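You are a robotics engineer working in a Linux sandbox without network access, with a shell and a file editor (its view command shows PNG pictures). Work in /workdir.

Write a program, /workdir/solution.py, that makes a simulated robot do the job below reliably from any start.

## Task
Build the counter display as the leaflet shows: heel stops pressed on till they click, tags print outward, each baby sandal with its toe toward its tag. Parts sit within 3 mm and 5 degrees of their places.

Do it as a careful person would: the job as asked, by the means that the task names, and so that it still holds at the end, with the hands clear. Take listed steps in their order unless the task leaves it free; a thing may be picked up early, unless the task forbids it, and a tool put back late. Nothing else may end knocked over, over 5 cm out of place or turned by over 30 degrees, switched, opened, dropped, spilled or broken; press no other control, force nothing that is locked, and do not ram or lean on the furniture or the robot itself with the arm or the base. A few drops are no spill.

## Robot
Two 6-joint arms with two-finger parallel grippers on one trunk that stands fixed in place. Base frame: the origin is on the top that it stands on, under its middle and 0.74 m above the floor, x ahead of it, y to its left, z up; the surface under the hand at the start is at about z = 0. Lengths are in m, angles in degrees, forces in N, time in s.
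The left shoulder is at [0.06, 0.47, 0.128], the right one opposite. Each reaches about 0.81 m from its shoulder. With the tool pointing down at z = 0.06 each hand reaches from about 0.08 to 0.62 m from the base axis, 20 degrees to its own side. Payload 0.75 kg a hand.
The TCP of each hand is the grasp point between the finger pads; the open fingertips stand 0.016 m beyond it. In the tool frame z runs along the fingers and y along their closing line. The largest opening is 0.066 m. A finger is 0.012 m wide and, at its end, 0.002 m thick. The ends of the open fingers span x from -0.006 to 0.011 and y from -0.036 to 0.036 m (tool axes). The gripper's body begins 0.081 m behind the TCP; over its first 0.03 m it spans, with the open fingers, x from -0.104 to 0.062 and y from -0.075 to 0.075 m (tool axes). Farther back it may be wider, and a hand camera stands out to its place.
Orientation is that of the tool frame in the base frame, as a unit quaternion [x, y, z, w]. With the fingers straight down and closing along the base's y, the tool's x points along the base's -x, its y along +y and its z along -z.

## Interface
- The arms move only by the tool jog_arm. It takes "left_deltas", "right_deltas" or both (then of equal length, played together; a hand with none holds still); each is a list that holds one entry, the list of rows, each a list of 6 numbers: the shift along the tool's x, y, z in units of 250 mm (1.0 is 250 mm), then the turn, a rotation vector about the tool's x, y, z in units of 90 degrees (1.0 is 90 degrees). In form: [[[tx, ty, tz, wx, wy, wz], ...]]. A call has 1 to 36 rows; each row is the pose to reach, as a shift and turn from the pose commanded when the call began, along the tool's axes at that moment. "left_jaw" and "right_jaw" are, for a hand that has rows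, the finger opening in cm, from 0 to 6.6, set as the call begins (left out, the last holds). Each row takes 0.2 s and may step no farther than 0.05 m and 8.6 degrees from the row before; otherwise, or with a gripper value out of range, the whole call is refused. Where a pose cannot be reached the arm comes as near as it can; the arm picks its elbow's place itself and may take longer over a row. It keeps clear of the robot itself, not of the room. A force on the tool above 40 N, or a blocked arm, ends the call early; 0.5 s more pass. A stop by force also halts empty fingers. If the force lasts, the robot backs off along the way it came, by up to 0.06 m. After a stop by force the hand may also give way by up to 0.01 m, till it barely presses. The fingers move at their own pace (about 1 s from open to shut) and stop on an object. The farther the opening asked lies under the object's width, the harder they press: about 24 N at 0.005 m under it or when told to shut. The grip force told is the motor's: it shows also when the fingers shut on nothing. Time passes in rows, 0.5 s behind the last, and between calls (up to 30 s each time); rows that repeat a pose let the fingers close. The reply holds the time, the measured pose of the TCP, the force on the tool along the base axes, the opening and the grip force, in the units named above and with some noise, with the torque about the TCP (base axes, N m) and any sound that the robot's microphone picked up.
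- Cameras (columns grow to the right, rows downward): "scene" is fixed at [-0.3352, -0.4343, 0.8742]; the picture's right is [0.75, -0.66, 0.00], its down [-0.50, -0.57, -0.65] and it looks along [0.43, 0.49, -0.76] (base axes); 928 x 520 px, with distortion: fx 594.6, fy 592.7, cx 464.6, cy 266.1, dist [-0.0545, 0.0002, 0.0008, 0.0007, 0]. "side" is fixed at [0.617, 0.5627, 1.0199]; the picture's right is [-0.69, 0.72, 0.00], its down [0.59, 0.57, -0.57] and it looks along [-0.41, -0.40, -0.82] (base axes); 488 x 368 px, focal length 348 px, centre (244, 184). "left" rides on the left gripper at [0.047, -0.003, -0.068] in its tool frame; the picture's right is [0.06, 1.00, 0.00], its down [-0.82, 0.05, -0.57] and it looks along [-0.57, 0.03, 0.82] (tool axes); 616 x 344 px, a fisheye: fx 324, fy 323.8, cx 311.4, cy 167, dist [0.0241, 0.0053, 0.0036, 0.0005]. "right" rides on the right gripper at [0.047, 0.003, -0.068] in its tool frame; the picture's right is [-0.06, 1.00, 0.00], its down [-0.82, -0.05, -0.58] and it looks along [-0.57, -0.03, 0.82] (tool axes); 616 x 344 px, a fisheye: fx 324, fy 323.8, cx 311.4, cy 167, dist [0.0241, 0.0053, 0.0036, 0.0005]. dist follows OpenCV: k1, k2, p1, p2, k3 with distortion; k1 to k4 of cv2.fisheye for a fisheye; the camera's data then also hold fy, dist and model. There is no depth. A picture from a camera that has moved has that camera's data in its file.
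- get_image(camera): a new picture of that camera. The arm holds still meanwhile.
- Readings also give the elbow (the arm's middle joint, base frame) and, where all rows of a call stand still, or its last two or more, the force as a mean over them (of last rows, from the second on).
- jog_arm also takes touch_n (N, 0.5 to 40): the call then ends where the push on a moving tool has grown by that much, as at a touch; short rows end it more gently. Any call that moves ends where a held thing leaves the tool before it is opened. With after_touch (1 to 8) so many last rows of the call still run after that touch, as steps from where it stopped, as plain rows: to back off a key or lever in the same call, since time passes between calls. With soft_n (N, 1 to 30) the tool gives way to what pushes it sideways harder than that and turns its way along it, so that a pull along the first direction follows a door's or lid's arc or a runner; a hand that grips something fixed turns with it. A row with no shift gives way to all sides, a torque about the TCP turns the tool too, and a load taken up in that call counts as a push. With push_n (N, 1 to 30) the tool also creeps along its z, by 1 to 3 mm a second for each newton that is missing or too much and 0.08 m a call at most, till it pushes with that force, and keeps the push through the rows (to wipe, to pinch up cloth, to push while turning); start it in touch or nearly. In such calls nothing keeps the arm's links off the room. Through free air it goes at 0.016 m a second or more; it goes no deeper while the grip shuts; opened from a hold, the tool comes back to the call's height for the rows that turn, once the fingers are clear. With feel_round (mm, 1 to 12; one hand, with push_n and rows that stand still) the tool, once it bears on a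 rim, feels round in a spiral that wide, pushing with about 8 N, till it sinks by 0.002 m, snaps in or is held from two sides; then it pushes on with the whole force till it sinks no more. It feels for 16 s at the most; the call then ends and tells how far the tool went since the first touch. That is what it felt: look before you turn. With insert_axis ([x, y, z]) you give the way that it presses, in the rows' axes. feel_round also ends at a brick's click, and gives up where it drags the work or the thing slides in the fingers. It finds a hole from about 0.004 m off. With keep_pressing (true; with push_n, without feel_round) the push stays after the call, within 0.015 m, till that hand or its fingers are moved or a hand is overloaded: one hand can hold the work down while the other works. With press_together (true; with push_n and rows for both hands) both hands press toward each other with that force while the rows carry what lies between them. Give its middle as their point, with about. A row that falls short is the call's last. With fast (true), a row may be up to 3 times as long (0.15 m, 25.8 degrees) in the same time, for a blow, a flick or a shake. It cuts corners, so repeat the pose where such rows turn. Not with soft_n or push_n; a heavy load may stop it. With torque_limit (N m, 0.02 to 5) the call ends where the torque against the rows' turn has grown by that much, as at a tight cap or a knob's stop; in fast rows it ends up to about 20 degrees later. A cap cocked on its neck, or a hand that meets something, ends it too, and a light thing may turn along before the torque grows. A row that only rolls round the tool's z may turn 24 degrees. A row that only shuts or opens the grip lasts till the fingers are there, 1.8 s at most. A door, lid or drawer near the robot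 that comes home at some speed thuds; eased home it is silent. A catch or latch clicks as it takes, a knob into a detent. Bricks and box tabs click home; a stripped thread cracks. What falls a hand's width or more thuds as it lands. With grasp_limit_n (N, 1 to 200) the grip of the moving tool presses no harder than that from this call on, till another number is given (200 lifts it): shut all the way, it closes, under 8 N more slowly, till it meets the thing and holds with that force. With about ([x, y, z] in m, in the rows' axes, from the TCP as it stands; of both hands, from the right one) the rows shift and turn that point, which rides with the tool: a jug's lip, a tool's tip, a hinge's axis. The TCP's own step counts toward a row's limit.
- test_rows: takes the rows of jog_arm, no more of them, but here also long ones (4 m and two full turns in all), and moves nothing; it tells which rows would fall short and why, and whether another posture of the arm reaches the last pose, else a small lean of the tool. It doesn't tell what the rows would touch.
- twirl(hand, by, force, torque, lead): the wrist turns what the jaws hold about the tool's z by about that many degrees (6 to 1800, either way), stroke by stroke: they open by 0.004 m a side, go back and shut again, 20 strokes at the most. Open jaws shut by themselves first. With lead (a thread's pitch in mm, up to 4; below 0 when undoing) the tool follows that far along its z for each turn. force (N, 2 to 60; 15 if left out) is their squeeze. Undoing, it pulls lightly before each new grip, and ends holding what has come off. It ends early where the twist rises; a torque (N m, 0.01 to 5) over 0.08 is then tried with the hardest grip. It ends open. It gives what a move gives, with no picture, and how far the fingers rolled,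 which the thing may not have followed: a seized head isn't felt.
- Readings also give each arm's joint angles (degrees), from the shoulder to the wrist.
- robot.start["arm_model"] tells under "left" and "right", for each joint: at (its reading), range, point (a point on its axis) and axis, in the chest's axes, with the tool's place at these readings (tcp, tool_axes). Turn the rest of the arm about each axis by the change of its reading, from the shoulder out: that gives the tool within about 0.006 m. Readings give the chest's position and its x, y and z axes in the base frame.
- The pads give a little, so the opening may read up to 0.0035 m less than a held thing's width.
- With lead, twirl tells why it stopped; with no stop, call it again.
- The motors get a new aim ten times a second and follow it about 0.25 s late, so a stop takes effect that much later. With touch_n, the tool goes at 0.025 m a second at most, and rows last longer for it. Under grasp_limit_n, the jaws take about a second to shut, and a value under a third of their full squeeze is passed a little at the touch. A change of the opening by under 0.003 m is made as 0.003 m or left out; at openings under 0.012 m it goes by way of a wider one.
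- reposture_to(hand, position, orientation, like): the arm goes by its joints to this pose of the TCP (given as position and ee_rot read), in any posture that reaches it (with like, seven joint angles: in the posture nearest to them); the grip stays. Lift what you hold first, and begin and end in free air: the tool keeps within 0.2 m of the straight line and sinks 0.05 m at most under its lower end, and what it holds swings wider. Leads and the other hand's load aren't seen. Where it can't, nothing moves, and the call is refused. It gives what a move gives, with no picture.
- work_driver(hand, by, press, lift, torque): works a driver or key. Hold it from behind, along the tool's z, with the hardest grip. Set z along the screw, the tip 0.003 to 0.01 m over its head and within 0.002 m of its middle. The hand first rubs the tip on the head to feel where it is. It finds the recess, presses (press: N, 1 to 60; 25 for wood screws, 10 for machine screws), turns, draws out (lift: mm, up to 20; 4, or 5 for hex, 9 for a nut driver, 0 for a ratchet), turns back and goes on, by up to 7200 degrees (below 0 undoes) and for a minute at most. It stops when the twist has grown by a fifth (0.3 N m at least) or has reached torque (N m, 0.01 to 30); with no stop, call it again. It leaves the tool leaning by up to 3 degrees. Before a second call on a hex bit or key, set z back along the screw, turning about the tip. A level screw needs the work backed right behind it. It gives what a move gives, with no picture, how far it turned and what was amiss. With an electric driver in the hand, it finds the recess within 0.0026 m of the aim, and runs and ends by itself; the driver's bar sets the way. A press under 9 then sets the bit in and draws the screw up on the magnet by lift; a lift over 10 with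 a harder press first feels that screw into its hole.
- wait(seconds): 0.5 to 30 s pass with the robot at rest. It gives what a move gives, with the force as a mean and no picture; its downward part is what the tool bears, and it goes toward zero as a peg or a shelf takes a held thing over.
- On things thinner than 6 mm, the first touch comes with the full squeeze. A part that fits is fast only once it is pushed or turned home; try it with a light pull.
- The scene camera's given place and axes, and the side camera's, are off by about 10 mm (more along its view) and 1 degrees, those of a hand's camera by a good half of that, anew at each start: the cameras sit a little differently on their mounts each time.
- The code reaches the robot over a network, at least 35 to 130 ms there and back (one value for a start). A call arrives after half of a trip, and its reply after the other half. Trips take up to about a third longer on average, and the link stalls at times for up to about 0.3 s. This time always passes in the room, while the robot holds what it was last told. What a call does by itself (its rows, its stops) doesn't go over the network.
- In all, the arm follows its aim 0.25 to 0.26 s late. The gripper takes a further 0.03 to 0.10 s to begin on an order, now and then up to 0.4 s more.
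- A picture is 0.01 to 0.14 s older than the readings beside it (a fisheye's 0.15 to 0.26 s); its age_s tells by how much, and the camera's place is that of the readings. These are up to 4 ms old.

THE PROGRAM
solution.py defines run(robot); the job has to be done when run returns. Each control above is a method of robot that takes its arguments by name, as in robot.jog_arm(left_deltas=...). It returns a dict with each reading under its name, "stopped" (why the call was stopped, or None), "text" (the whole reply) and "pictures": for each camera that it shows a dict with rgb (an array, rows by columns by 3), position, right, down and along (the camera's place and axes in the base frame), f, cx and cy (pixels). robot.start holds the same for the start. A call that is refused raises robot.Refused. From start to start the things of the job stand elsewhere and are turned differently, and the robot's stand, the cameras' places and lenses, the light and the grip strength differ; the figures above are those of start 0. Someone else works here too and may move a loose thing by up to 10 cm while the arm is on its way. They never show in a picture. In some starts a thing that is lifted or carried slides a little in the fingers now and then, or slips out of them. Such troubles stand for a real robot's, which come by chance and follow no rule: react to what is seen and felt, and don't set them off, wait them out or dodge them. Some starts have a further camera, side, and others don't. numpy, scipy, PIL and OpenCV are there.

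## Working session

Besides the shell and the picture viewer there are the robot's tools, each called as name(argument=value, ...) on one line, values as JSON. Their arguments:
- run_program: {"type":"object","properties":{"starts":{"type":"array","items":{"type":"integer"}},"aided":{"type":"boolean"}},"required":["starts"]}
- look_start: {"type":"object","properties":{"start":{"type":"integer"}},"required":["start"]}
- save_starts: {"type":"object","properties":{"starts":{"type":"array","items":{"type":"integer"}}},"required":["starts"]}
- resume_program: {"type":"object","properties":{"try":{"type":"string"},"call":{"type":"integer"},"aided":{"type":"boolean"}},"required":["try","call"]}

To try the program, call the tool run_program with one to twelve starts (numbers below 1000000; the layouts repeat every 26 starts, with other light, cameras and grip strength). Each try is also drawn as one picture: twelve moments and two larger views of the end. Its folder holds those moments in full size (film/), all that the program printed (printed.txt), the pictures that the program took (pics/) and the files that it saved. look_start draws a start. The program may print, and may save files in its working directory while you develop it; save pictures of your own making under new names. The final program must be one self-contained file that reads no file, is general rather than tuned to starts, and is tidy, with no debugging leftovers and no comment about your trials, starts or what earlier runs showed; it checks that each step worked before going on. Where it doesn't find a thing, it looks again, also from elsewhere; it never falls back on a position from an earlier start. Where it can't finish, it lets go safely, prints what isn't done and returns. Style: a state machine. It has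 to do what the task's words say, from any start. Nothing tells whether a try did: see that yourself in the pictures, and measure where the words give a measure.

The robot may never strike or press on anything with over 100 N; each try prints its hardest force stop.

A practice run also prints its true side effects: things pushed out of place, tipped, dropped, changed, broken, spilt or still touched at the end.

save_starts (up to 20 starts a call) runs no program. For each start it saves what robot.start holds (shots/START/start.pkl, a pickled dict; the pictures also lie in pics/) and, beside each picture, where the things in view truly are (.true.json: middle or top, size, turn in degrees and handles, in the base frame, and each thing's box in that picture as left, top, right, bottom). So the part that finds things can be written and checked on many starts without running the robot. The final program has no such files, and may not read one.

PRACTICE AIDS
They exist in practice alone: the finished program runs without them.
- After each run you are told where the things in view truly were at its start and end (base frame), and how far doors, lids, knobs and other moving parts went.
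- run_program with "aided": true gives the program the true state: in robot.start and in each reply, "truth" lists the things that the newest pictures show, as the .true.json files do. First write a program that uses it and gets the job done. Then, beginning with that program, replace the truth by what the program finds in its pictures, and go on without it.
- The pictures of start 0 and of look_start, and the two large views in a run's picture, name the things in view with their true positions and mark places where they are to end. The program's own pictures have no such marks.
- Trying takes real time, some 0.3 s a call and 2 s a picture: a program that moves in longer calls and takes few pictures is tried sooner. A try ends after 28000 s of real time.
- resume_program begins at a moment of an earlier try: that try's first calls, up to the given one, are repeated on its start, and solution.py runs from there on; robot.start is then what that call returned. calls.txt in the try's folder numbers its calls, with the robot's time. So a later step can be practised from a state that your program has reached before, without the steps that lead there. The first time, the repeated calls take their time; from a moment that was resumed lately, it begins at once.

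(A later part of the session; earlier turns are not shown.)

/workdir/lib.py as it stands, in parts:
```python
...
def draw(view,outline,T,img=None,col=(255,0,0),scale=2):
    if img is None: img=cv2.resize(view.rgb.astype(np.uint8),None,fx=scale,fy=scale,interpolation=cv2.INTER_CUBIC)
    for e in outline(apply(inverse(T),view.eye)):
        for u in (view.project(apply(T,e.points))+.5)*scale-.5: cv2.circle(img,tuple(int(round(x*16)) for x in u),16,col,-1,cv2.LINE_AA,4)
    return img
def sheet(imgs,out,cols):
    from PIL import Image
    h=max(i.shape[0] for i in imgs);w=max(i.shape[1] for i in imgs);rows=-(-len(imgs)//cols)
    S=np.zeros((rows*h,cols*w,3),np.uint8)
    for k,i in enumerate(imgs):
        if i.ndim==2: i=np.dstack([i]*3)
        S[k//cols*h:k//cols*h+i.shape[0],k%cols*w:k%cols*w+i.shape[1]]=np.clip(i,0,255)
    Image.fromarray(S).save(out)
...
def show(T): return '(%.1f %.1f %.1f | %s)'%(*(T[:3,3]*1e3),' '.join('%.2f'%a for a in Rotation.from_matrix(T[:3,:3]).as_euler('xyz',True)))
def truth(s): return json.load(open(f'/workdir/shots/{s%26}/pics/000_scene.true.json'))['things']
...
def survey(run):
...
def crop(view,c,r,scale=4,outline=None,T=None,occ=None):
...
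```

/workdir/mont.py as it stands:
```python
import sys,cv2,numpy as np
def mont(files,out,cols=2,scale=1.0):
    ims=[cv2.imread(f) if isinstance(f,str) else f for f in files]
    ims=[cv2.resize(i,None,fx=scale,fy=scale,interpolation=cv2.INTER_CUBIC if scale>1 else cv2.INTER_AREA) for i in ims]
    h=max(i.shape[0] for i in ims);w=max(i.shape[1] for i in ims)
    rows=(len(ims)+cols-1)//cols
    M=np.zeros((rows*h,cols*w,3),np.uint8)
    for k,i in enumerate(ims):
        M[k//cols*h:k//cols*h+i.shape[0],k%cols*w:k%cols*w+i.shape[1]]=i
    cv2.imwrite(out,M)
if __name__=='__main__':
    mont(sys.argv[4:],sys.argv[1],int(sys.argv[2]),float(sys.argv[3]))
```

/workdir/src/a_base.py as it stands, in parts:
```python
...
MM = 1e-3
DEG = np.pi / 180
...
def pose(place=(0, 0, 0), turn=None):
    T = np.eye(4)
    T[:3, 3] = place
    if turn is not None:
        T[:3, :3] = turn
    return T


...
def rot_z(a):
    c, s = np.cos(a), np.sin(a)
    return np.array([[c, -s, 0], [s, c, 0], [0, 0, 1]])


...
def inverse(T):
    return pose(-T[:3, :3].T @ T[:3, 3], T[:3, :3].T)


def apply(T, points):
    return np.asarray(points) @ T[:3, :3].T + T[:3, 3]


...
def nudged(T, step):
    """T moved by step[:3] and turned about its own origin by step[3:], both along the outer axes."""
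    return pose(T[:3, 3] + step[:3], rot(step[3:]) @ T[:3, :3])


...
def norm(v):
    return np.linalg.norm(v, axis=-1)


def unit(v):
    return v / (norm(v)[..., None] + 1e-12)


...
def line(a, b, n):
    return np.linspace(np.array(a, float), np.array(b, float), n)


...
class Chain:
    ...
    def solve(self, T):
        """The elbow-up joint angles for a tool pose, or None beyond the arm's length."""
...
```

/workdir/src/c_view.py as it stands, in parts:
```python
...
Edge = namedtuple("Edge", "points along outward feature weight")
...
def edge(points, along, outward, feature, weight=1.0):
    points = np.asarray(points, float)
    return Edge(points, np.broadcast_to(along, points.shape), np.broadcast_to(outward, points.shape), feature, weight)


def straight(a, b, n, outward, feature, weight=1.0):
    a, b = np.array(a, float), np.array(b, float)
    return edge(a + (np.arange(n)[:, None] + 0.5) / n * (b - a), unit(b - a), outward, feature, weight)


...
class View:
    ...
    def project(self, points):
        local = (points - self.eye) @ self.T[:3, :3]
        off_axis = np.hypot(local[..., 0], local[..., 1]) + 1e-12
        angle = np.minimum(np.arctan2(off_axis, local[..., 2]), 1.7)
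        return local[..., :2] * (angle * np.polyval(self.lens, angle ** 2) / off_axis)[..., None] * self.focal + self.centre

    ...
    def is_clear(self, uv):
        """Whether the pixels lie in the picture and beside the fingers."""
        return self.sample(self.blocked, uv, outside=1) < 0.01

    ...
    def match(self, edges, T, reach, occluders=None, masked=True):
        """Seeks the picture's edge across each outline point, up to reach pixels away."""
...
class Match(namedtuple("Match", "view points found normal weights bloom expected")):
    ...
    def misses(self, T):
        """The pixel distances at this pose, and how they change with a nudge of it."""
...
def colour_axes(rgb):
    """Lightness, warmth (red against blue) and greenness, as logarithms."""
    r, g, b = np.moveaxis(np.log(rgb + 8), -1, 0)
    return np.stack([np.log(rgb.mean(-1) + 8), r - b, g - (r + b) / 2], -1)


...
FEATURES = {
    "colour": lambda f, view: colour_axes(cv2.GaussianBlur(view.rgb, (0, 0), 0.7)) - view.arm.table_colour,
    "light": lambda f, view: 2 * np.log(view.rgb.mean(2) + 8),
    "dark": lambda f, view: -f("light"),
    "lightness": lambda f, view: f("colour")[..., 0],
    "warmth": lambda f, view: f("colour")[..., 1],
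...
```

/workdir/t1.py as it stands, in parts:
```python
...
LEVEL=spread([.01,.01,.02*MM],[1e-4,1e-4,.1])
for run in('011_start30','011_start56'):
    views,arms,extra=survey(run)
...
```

View /workdir/v/a.png

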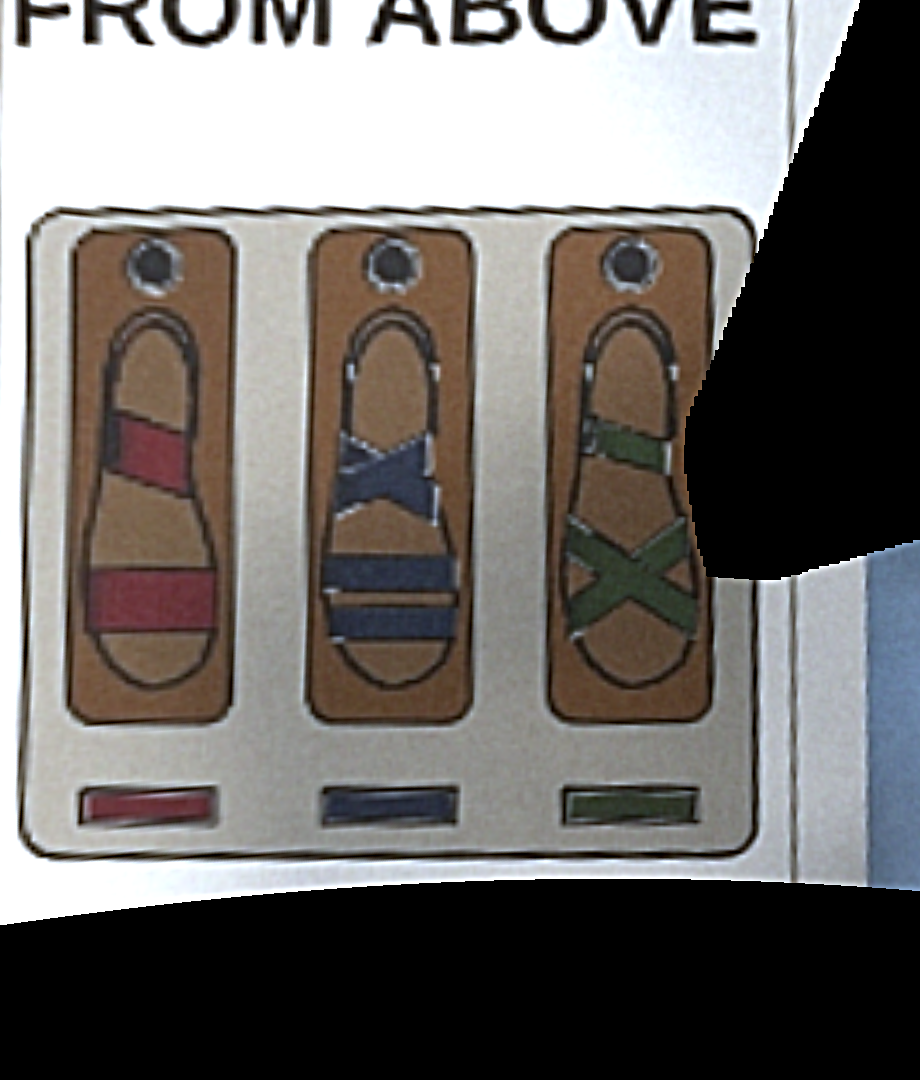

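```bash
cd /workdir
cat > t2.py <<'E'
exec(open('lib.py').read())
for t in truth(4): print({k:v for k,v in t.items() if k!='box'}) if t['name'] not in('short post','medium post','tall post') else 0
views,arms,extra=survey('011_start56')
L=extra['leaflet'];ims=[]
def wire(eye):
    a=28.5*DEG;f=-.1;E=[]
    for y in(-.21,.21):
        top=np.array([f+.297*np.sin(a),y,.297*np.cos(a)])
        E+=[straight((f,y,0),top,30,Y,'a'),straight((.097,y,0),top,30,Y,'a')]
    return E+[straight(top,top*[1,-1,1],30,Z,'a')]
for v in views:
    u=v.project(apply(L,[[0,-.21,.15],[0,-.21,.25],[0,.21,.25],[.05,-.21,.05]]))
    if v.is_clear(u).sum()>=2: ims.append(draw(v,wire,L,scale=1))
print(len(ims));sheet(ims[:12],'v/a.png',3)
E
python3 t2.py
```

```text
{'name': 'display shelf', 'centre': [0.258, 0.204, 0.009], 'size': [0.058, 0.176, 0.017], 'yaw': -91.0, 'tilt': 0, 'foot_top_z': [0.0, 0.017]}
{'name': 'article tag', 'centre': [0.605, -0.277, 0.017], 'size': [0.044, 0.009, 0.034], 'yaw': -97.0, 'tilt': 0, 'foot_top_z': [0.0, 0.034]}
{'name': 'baby sandal', 'centre': [0.45, -0.411, 0.028], 'size': [0.047, 0.135, 0.055], 'yaw': -108.0, 'tilt': 0, 'foot_top_z': [0.0, 0.055]}
{'name': 'display shelf', 'centre': [0.271, 0.283, 0.009], 'size': [0.058, 0.176, 0.017], 'yaw': -89.0, 'tilt': 0, 'foot_top_z': [0.0, 0.017]}
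{'name': 'article tag', 'centre': [0.481, -0.136, 0.017], 'size': [0.044, 0.009, 0.034], 'yaw': 3.0, 'tilt': 0, 'foot_top_z': [0.0, 0.034]}
{'name': 'baby sandal', 'centre': [0.408, -0.253, 0.024], 'size': [0.048, 0.135, 0.047], 'yaw': -12.0, 'tilt': 0, 'foot_top_z': [0.0, 0.048]}
{'name': 'display shelf', 'centre': [0.4, 0.423, 0.009], 'size': [0.058, 0.176, 0.017], 'yaw': -93.0, 'tilt': 0, 'foot_top_z': [0.0, 0.017]}
{'name': 'article tag', 'centre': [0.657, -0.251, 0.017], 'size': [0.044, 0.009, 0.034], 'yaw': 14.0, 'tilt': 0, 'foot_top_z': [0.0, 0.034]}
{'name': 'baby sandal', 'centre': [0.244, -0.229, 0.027], 'size': [0.047, 0.135, 0.054], 'yaw': -74.0, 'tilt': 0, 'foot_top_z': [0.0, 0.054]}
{'name': 'heel stop', 'centre': [0.485, -0.272, 0.011], 'size': [0.02, 0.02, 0.022], 'yaw': -58.0, 'tilt': 0, 'foot_top_z': [0.0, 0.022]}
12
```

View /workdir/v/a.png

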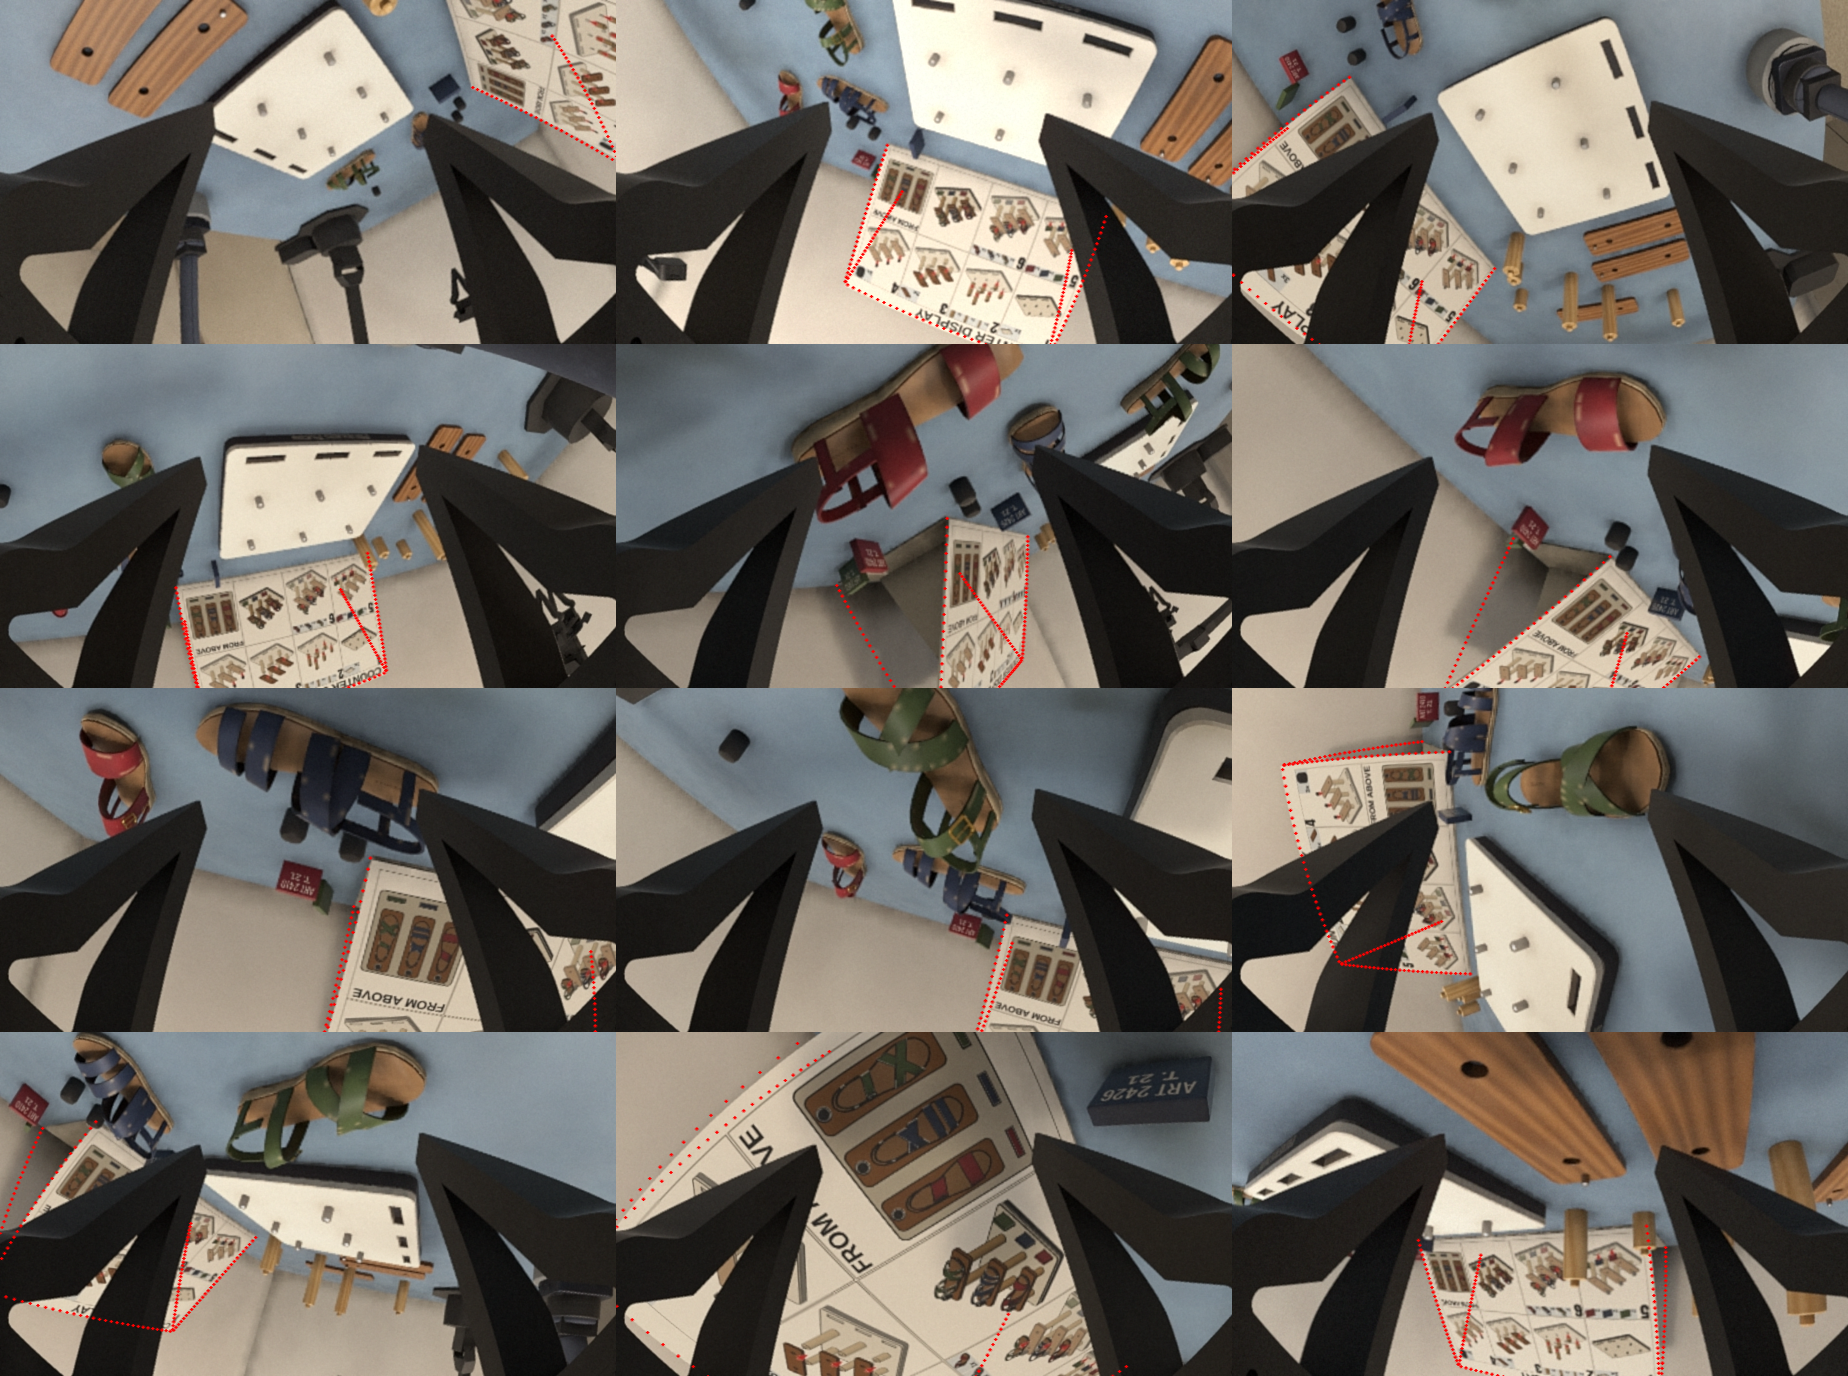

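```bash
cd /workdir && cat > t2.py <<'E'
exec(open('lib.py').read())
from scipy.interpolate import CubicSpline
runs=[survey(r)[0] for r in('011_start30','011_start56')]
FEATURES['red']=lambda f,v:-2*f('greenness')
FEATURES['green']=lambda f,v:3*f('greenness')
FEATURES['blue']=lambda f,v:-f('lightness')-f('warmth')
S={'red':('sandal4',(.450,-.411),-108),'blue':('sandal9',(.408,-.253),-12),'green':('sandal14',(.244,-.229),-74)}
TH=np.linspace(-90,90,11)*DEG;XS=67.5*np.sin(TH)
print(XS)
P={}
for i,(l,r) in enumerate(zip([0,7,17,23,23,20,18.5,17.5,14,8,0],[0,-12,-20,-24,-23,-17,-16,-17,-16,-10,0])): P['l%d'%i]=l*MM;P['r%d'%i]=r*MM
HX=np.array([-50,-35,-20,0,15,30])*MM
for i,h in enumerate([22,28,33,42,49,57]): P['h%d'%i]=h*MM
P.update(z0=.008,z1=.010,e=.0075,g=.009,out=0.,len=.0675)
B={'red':[(-36,-36,21),(21,13,20)],'blue':[(-45,-45,11),(-27,-27,12),(0,16,12),(16,-1,12)],'green':[(-44,-15,12),(-15,-44,12),(23,16,13)]}
for n,bs in B.items():
    for i,b in enumerate(bs):
        for k,x in zip('abw',b): P['%s%d%s'%(n,i,k)]=x*MM
P.update(sx=.036,sa=.026,sy=.001,sw=.015,sz=.038,sz1=.044,sh=.0035)
def model(name):
  def make(p):
    L=CubicSpline(TH,[p['l%d'%i] for i in range(11)]);R=CubicSpline(TH,[p['r%d'%i] for i in range(11)]);H=[p['h%d'%i] for i in range(6)]
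    def zs(x): return np.interp(x,[-.04,.04],[p['z0'],p['z1']])
    def rim(th,side): x=p['len']*np.sin(th);return np.c_[x,(L if side>0 else R)(th),zs(x)]
    def last(x,t):
        th=np.arcsin(x/p['len']);l,r=L(th)+p['out'],R(th)-p['out'];c=np.cos(t)
        return np.c_[x,(l+r)/2+(l-r)/2*np.sign(c)*abs(c)**(p['g']*100),zs(x)+(np.interp(x,HX,H)-zs(x))*np.sin(t)**(p['e']*100)]
    def o(eye):
        E=[];th=np.linspace(-86,86,30)*DEG
        for side in(1,-1):
            pts=rim(th,side);al=unit(rim(th+1e-3,side)-pts);out=side*np.cross(Z,al)
            face=((eye-pts)*out).sum(1)/norm(eye-pts)>0.05
            pts[face,2]=0.001
            ok=np.ones(len(th),bool)
            for i in range(len(B[name])): ok&=face|(abs(pts[:,0]-B[name][i][side<0]*MM)>B[name][i][2]*MM/2+.003)
            E.append(edge(pts[ok],al[ok],out[ok],'warmth',.7))
        t=np.linspace(12,168,14)*DEG
        for i in range(len(B[name])):
            a,b,w=(p['%s%d%s'%(name,i,k)] for k in'abw')
            for s in(1,-1):
                def cv(t,d=0): return last((a+b)/2+(a-b)/2*np.cos(t)+s*w/2+d,t)
                pts=cv(t);al=unit(cv(t+1e-3)-pts);out=unit(cv(t,s*1e-4)-pts);n=s*np.cross(out,al)*-1
                n*=np.sign(n[len(n)//2,2])
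                ok=(unit(eye-pts)*n).sum(1)>0.15
                for j,bb in enumerate(B[name]):
                    if j!=i: ok&=abs((B[name][i][0]+B[name][i][1]-bb[0]-bb[1])/2+(B[name][i][0]-B[name][i][1]-bb[0]+bb[1])/2*np.cos(t)+s*B[name][i][2]/2)>bb[2]/2+1.5
                E.append(Edge(pts,al,out,name,1.0));E[-1]=E[-1]._replace(points=np.where(ok[:,None],pts,9.+np.arange(len(t))[:,None]))
        u=np.linspace(-100,100,15)*DEG
        def hs(u,dz): return np.c_[p['sx']+p['sa']*np.cos(u),p['sy']+p['sw']*np.sin(u),p['sz']+(p['sz1']-p['sz'])*np.cos(u)+dz]
        for s in(1,-1):
            pts=hs(u,s*p['sh']);al=unit(hs(u+1e-3,s*p['sh'])-pts)
            ok=abs((unit(eye-pts)*np.cross(al,Z)).sum(1))>.3
            E.append(edge(np.where(ok[:,None],pts,9.+np.arange(len(u))[:,None]),al,s*Z,name,.7))
        return E
    return o
  return make
Ts={(n,k):pose((c[0]+.001,c[1]-.0025,0),rot_z((yaw+90)*DEG)) for n,(tag,c,yaw) in S.items() for k in(0,1)}
if __name__=='__main__':
  ims=[]
  for n,(tag,c,yaw) in S.items():
    vs=[v for v in runs[1] if v.tag==tag];T=Ts[n,1]
    ims+=[crop(v,apply(T,Z*.025),112,2,model(n)(P),T) for v in vs[::3][:4]]
  sheet(ims,'v/a.png',4)
E
python3 t2.py
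```

```text
[-67.5  -64.2  -54.61 -39.68 -20.86   0.    20.86  39.68  54.61  64.2   67.5 ]
```

View /workdir/v/a.png

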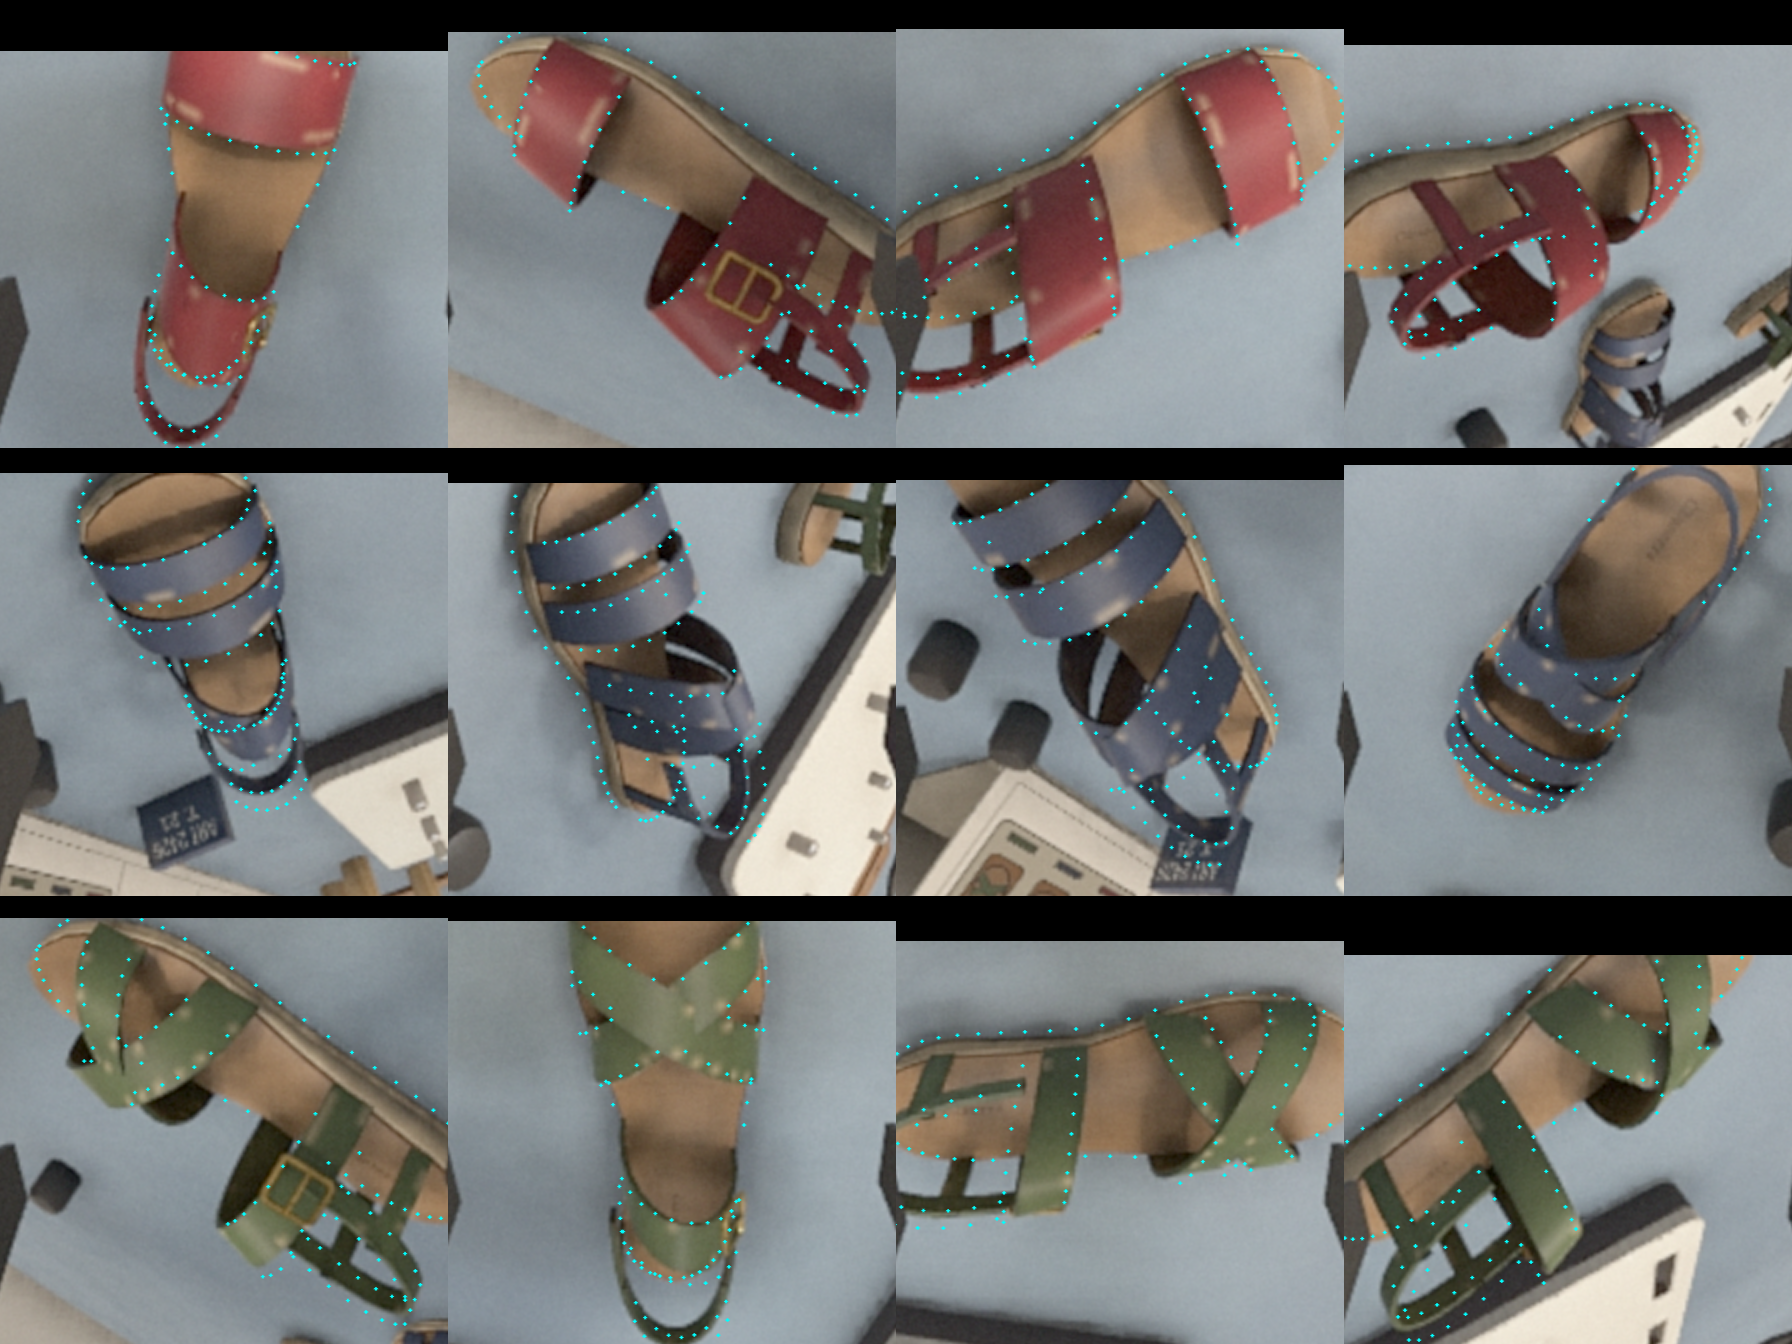

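```bash
cd /workdir && cat > t2.py <<'E'
exec(open('lib.py').read())
from scipy.interpolate import CubicSpline
runs=[survey(r)[0] for r in('011_start30','011_start56')]
FEATURES['red']=lambda f,v:-2*f('greenness')
FEATURES['green']=lambda f,v:4*np.maximum(f('greenness'),0)-f('lightness')*.3-.5*np.maximum(f('warmth'),.5)
FEATURES['blue']=lambda f,v:-f('lightness')-np.maximum(f('warmth'),.1)
S={'red':('sandal4',(.450,-.411),-108),'blue':('sandal9',(.408,-.253),-12),'green':('sandal14',(.244,-.229),-74)}
TH=np.linspace(-90,90,11)*DEG
P={}
for i,(l,r) in enumerate(zip([0,7,17,23,23,20,18.5,17.5,14,8,0],[0,-12,-20,-24,-23,-17,-16,-17,-16,-10,0])): P['l%d'%i]=l*MM;P['r%d'%i]=r*MM
HX=np.array([-50,-35,-20,0,15,30])*MM
for i,h in enumerate([22,28,33,42,49,57]): P['h%d'%i]=h*MM
P.update(z0=.008,z1=.010,e=.0075,g=.009,out=-.0005,len=.0675,zb=.003,th=.0007)
B={'red':[(-36,-36,21),(21,13,20)],'blue':[(-45,-45,11),(-27,-27,12),(0,16,12),(16,-1,12)],'green':[(-44,-15,12),(-15,-44,12),(23,16,13)]}
for n,bs in B.items():
    for i,b in enumerate(bs):
        for k,x in zip('abw',b): P['%s%d%s'%(n,i,k)]=x*MM
        P['%s%dh'%(n,i)]=0.
    P[n+'sz']=.038 if n!='blue' else .034
P.update(sx=.036,sa=.026,sy=.001,sw=.015,sr=.005,sh=.003,ux=.044,uw=.0025,fx=.022,fw=.016)
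def ribbons(name,p):
    L=CubicSpline(TH,[p['l%d'%i] for i in range(11)]);R=CubicSpline(TH,[p['r%d'%i] if 0<i<10 else p['l%d'%i] for i in range(11)]);H=[p['h%d'%i] for i in range(6)]
    def zs(x): return np.interp(x,[-.04,.04],[p['z0'],p['z1']])
    def last(x,t,dh):
        th=np.arcsin(x/p['len']);l,r=L(th)+p['out'],R(th)-p['out'];c=np.cos(t)
        return np.c_[x,(l+r)/2+(l-r)/2*np.sign(c)*abs(c)**(p['g']*100),zs(x)+(np.interp(x,HX,H)+dh-zs(x))*np.sin(t)**(p['e']*100)]
    t=np.linspace(2,178,19)*DEG;rb=[]
    for i in range(len(B[name])):
        a,b,w,h=(p['%s%d%s'%(name,i,k)] for k in'abwh')
        rb.append([last((a+b)/2+(a-b)/2*np.cos(t)+s*w/2,t,h) for s in(1,-1)])
    u=np.linspace(-90,90,13)*DEG
    mid=np.vstack([[p['fx'],p['sy']-p['fw']],np.c_[p['sx']+p['sa']*np.cos(u),p['sy']+p['sw']*np.sin(u)],[p['fx'],p['sy']+p['fw']]])
    mid=np.c_[mid,p[name+'sz']+p['sr']*(mid[:,0]-.036)/.026]
    rb.append([mid+Z*s*p['sh'] for s in(1,-1)])
    for F,s in((L,1),(R,-1)):
        a=np.array([p['ux'],F(np.arcsin(p['ux']/p['len']))+s*p['out'],p['z1']]);b=np.array([p['ux'],p['sy']+s*p['sw']*.95,p[name+'sz']]);m=line(a,b,5)
        rb.append([m+X*k*p['uw'] for k in(1,-1)])
    th=np.linspace(-90,90,31)*DEG;x=p['len']*np.sin(th)
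    sole=np.vstack([np.c_[x,R(th),zs(x)],np.c_[x,L(th),zs(x)][-2::-1]])
    return sole,rb
def model(name):
  def make(p):
    sole,rb=ribbons(name,p)
    def o(eye):
        w=unit(Z*.02-eye);a=unit(np.cross(w,[.3,.2,1.01]));A=np.c_[a,np.cross(w,a),w]
        def px(q): l=(q-eye)@A;return np.clip(l[...,:2]/np.maximum(l[...,2:],.005)*norm(eye)*1500+200,0,399)
        mask=np.zeros((400,400),np.uint8)
        for f,b in rb:
            for quad in px(np.stack([f[1:],f[:-1],b[:-1],b[1:]],1)): cv2.fillConvexPoly(mask,(quad*16).astype(np.int32),1,8,4)
        def keep(pts,al,out,feat,wt,extra=True):
            side=unit(np.cross(pts-eye,al));k=(side*out).sum(1);side*=np.sign(k)[:,None]
            ok=(abs(k)>.15)&(norm(np.cross(unit(pts-eye),al))>.3)&extra
            for d in(1.5*MM,2.5*MM): u=px(pts+side*d).round().astype(int);ok&=mask[u[:,1],u[:,0]]==0
            if feat=='warmth': u=px(pts-side*2*MM).round().astype(int);ok&=mask[u[:,1],u[:,0]]==0
            else:
                n=np.cross(al,out);pts=pts+n*np.sign((n*side).sum(1))[:,None]*p['th']
            return edge(np.where(ok[:,None],pts,9.+np.arange(len(pts))[:,None]),al,out,feat,wt)
        pts=(sole[1:]+sole[:-1])/2;al=unit(np.diff(sole,axis=0));out=np.cross(al,Z)
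        face=((eye-pts)*out).sum(1)/norm(eye-pts)>0.05;pts[face,2]=p['zb']
        E=[keep(pts,al,out,'warmth',.7)]
        for f,b in rb:
            for r,other in((f,b),(b,f)):
                al=unit(np.diff(r,axis=0));out=(r-other)[1:]+(r-other)[:-1];out=unit(out-al*(out*al).sum(1)[:,None])
                E.append(keep((r[1:]+r[:-1])/2,al,out,name,1.))
        return E
    return o
  return make
Ts={(n,k):pose((c[0]+.001,c[1]-.0025,0),rot_z((yaw+90)*DEG)) for n,(tag,c,yaw) in S.items() for k in(0,1)}
keys=list(Ts);free=[k for k in P if k not in('r0','r10','len')];P0=dict(P)
for reach in(6,4,3,3,2,2):
    n=3*len(keys)+len(free);H=np.zeros((n,n));g=np.zeros(n);res=[];exp=0
    for ki,(name,k) in enumerate(keys):
        T=Ts[name,k];mk=model(name);base=mk(P);fr=[f for f in free if not any(f.startswith(o) for o in S if o!=name)]
        pert=[mk({**P,f:P[f]+1e-5}) for f in fr];cols=np.r_[3*ki+np.arange(3),[3*len(keys)+free.index(f) for f in fr]]
        for v in runs[k]:
            if v.tag!=S[name][0]: continue
            eye=apply(inverse(T),v.eye);E=base(eye);Q=np.vstack([e.points for e in E]);ok=Q[:,0]<1
            E2=[Edge(e.points[e.points[:,0]<1],e.along[e.points[:,0]<1],e.outward[e.points[:,0]<1],e.feature,e.weight) for e in E]
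            m=v.match([e for e in E2 if len(e.points)],T,reach);exp+=m.expected
            idx=np.argmin(norm(m.points[:,None]-Q[None]),1);miss,J=m.misses(T);u0=v.project(apply(T,Q[idx]))
            C=np.array([((v.project(apply(T,np.vstack([e.points for e in o(eye)])[idx]))-u0)*m.normal).sum(1)/1e-5 for o in pert]).T;C[abs(C)>3e4]=0
            Jv=J[:,:3];J=np.c_[J[:,[0,1,5]],C];s=np.zeros(3)
            for it in range(3):
                r=miss+Jv@s;w=m.weights/(1+(r/(.3*reach+.1))**2)/.36;A=Jv.T@(Jv*w[:,None])+np.eye(3)/(.3*MM)**2;s=-np.linalg.solve(A,Jv.T@(w*miss))
            Cc=J.T@(Jv*w[:,None]);H[np.ix_(cols,cols)]+=J.T@(J*w[:,None])-Cc@np.linalg.solve(A,Cc.T);g[cols]+=J.T@(w*(miss+Jv@s));res+=list(miss+Jv@s)
    for i,f in enumerate(free): sg=1*MM if f[-1]=='h' or f in('l0','l10') else 2*MM;j=3*len(keys)+i;H[j,j]+=sg**-2;g[j]+=(P[f]-P0[f])*sg**-2
    d=-1.3*np.linalg.solve(H,g)
    for ki,key in enumerate(keys): Ts[key]=nudged(Ts[key],np.array([d[3*ki],d[3*ki+1],0,0,0,d[3*ki+2]]))
    for i,f in enumerate(free): P[f]+=d[3*len(keys)+i]
    print(reach,len(res),exp,np.median(np.abs(res)),np.mean(np.abs(res)<1))
print({k:round(v*1e3,1) for k,v in P.items()})
for k in keys: print(k,show(Ts[k]))
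pickle.dump((P,Ts),open('v/sandal.pkl','wb'))
ims=[]
for n,(tag,c,yaw) in S.items():
    vs=[v for v in runs[1] if v.tag==tag];T=Ts[n,1]
    ims+=[crop(v,apply(T,Z*.025),112,2,model(n)(P),T) for v in vs[1::3][:4]]
sheet(ims,'v/a.png',4)
E
time python3 t2.py
```

```text
6 7389 7513.8 1.3981175473890286 0.3831370956827717
4 7286 7289.000000000002 0.6650848181761767 0.6393082624210815
3 7188 7353.799999999999 0.5018661238616648 0.743322203672788
3 7191 7392.799999999997 0.4721111823012548 0.7587261855096649
2 6817 7420.300000000001 0.42660012410567744 0.8079800498753117
2 6818 7459.000000000001 0.42197988854350826 0.8147550601349369
{'l0': np.float64(-0.0), 'r0': 0.0, 'l1': np.float64(6.6), 'r1': np.float64(-10.0), 'l2': np.float64(17.1), 'r2': np.float64(-20.1), 'l3': np.float64(21.7), 'r3': np.float64(-22.5), 'l4': np.float64(22.9), 'r4': np.float64(-22.1), 'l5': np.float64(19.4), 'r5': np.float64(-15.1), 'l6': np.float64(17.9), 'r6': np.float64(-13.6), 'l7': np.float64(17.2), 'r7': np.float64(-15.5), 'l8': np.float64(14.6), 'r8': np.float64(-14.4), 'l9': np.float64(8.8), 'r9': np.float64(-8.4), 'l10': np.float64(-0.3), 'r10': 0.0, 'h0': np.float64(25.9), 'h1': np.float64(30.2), 'h2': np.float64(34.9), 'h3': np.float64(40.5), 'h4': np.float64(45.4), 'h5': np.float64(50.9), 'z0': np.float64(10.6), 'z1': np.float64(10.8), 'e': np.float64(9.7), 'g': np.float64(9.4), 'out': np.float64(-0.7), 'len': 67.5, 'zb': np.float64(1.2), 'th': np.float64(0.8), 'red0a': np.float64(-36.3), 'red0b': np.float64(-36.1), 'red0w': np.float64(21.2), 'red0h': np.float64(-4.5), 'red1a': np.float64(21.9), 'red1b': np.float64(11.0), 'red1w': np.float64(21.3), 'red1h': np.float64(5.5), 'redsz': np.float64(38.3), 'blue0a': np.float64(-44.0), 'blue0b': np.float64(-44.1), 'blue0w': np.float64(11.1), 'blue0h':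 np.float64(-5.1), 'blue1a': np.float64(-26.6), 'blue1b': np.float64(-26.5), 'blue1w': np.float64(12.1), 'blue1h': np.float64(-4.1), 'blue2a': np.float64(0.3), 'blue2b': np.float64(16.3), 'blue2w': np.float64(13.8), 'blue2h': np.float64(2.4), 'blue3a': np.float64(16.2), 'blue3b': np.float64(-1.9), 'blue3w': np.float64(14.1), 'blue3h': np.float64(1.0), 'bluesz': np.float64(33.2), 'green0a': np.float64(-42.5), 'green0b': np.float64(-13.6), 'green0w': np.float64(13.1), 'green0h': np.float64(-2.1), 'green1a': np.float64(-14.0), 'green1b': np.float64(-43.2), 'green1w': np.float64(14.0), 'green1h': np.float64(0.1), 'green2a': np.float64(23.2), 'green2b': np.float64(13.7), 'green2w': np.float64(11.3), 'green2h': np.float64(4.7), 'greensz': np.float64(36.2), 'sx': np.float64(34.0), 'sa': np.float64(28.4), 'sy': np.float64(0.2), 'sw': np.float64(14.9), 'sr': np.float64(4.3), 'sh': np.float64(3.2), 'ux': np.float64(44.8), 'uw': np.float64(3.1), 'fx': np.float64(22.0), 'fw': np.float64(15.2)}
('red', 0) (450.6 -413.8 0.0 | 0.00 0.00 -17.81)
('red', 1) (450.6 -414.0 0.0 | 0.00 0.00 -17.75)
('blue', 0) (408.5 -255.7 0.0 | 0.00 0.00 77.63)
('blue', 1) (408.5 -255.9 0.0 | 0.00 0.00 77.66)
('green', 0) (244.5 -232.3 0.0 | 0.00 0.00 16.20)
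('green', 1) (244.6 -232.6 0.0 | 0.00 0.00 16.20)
real	1m6.151s
user	1m5.085s
sys	0m1.070s
```

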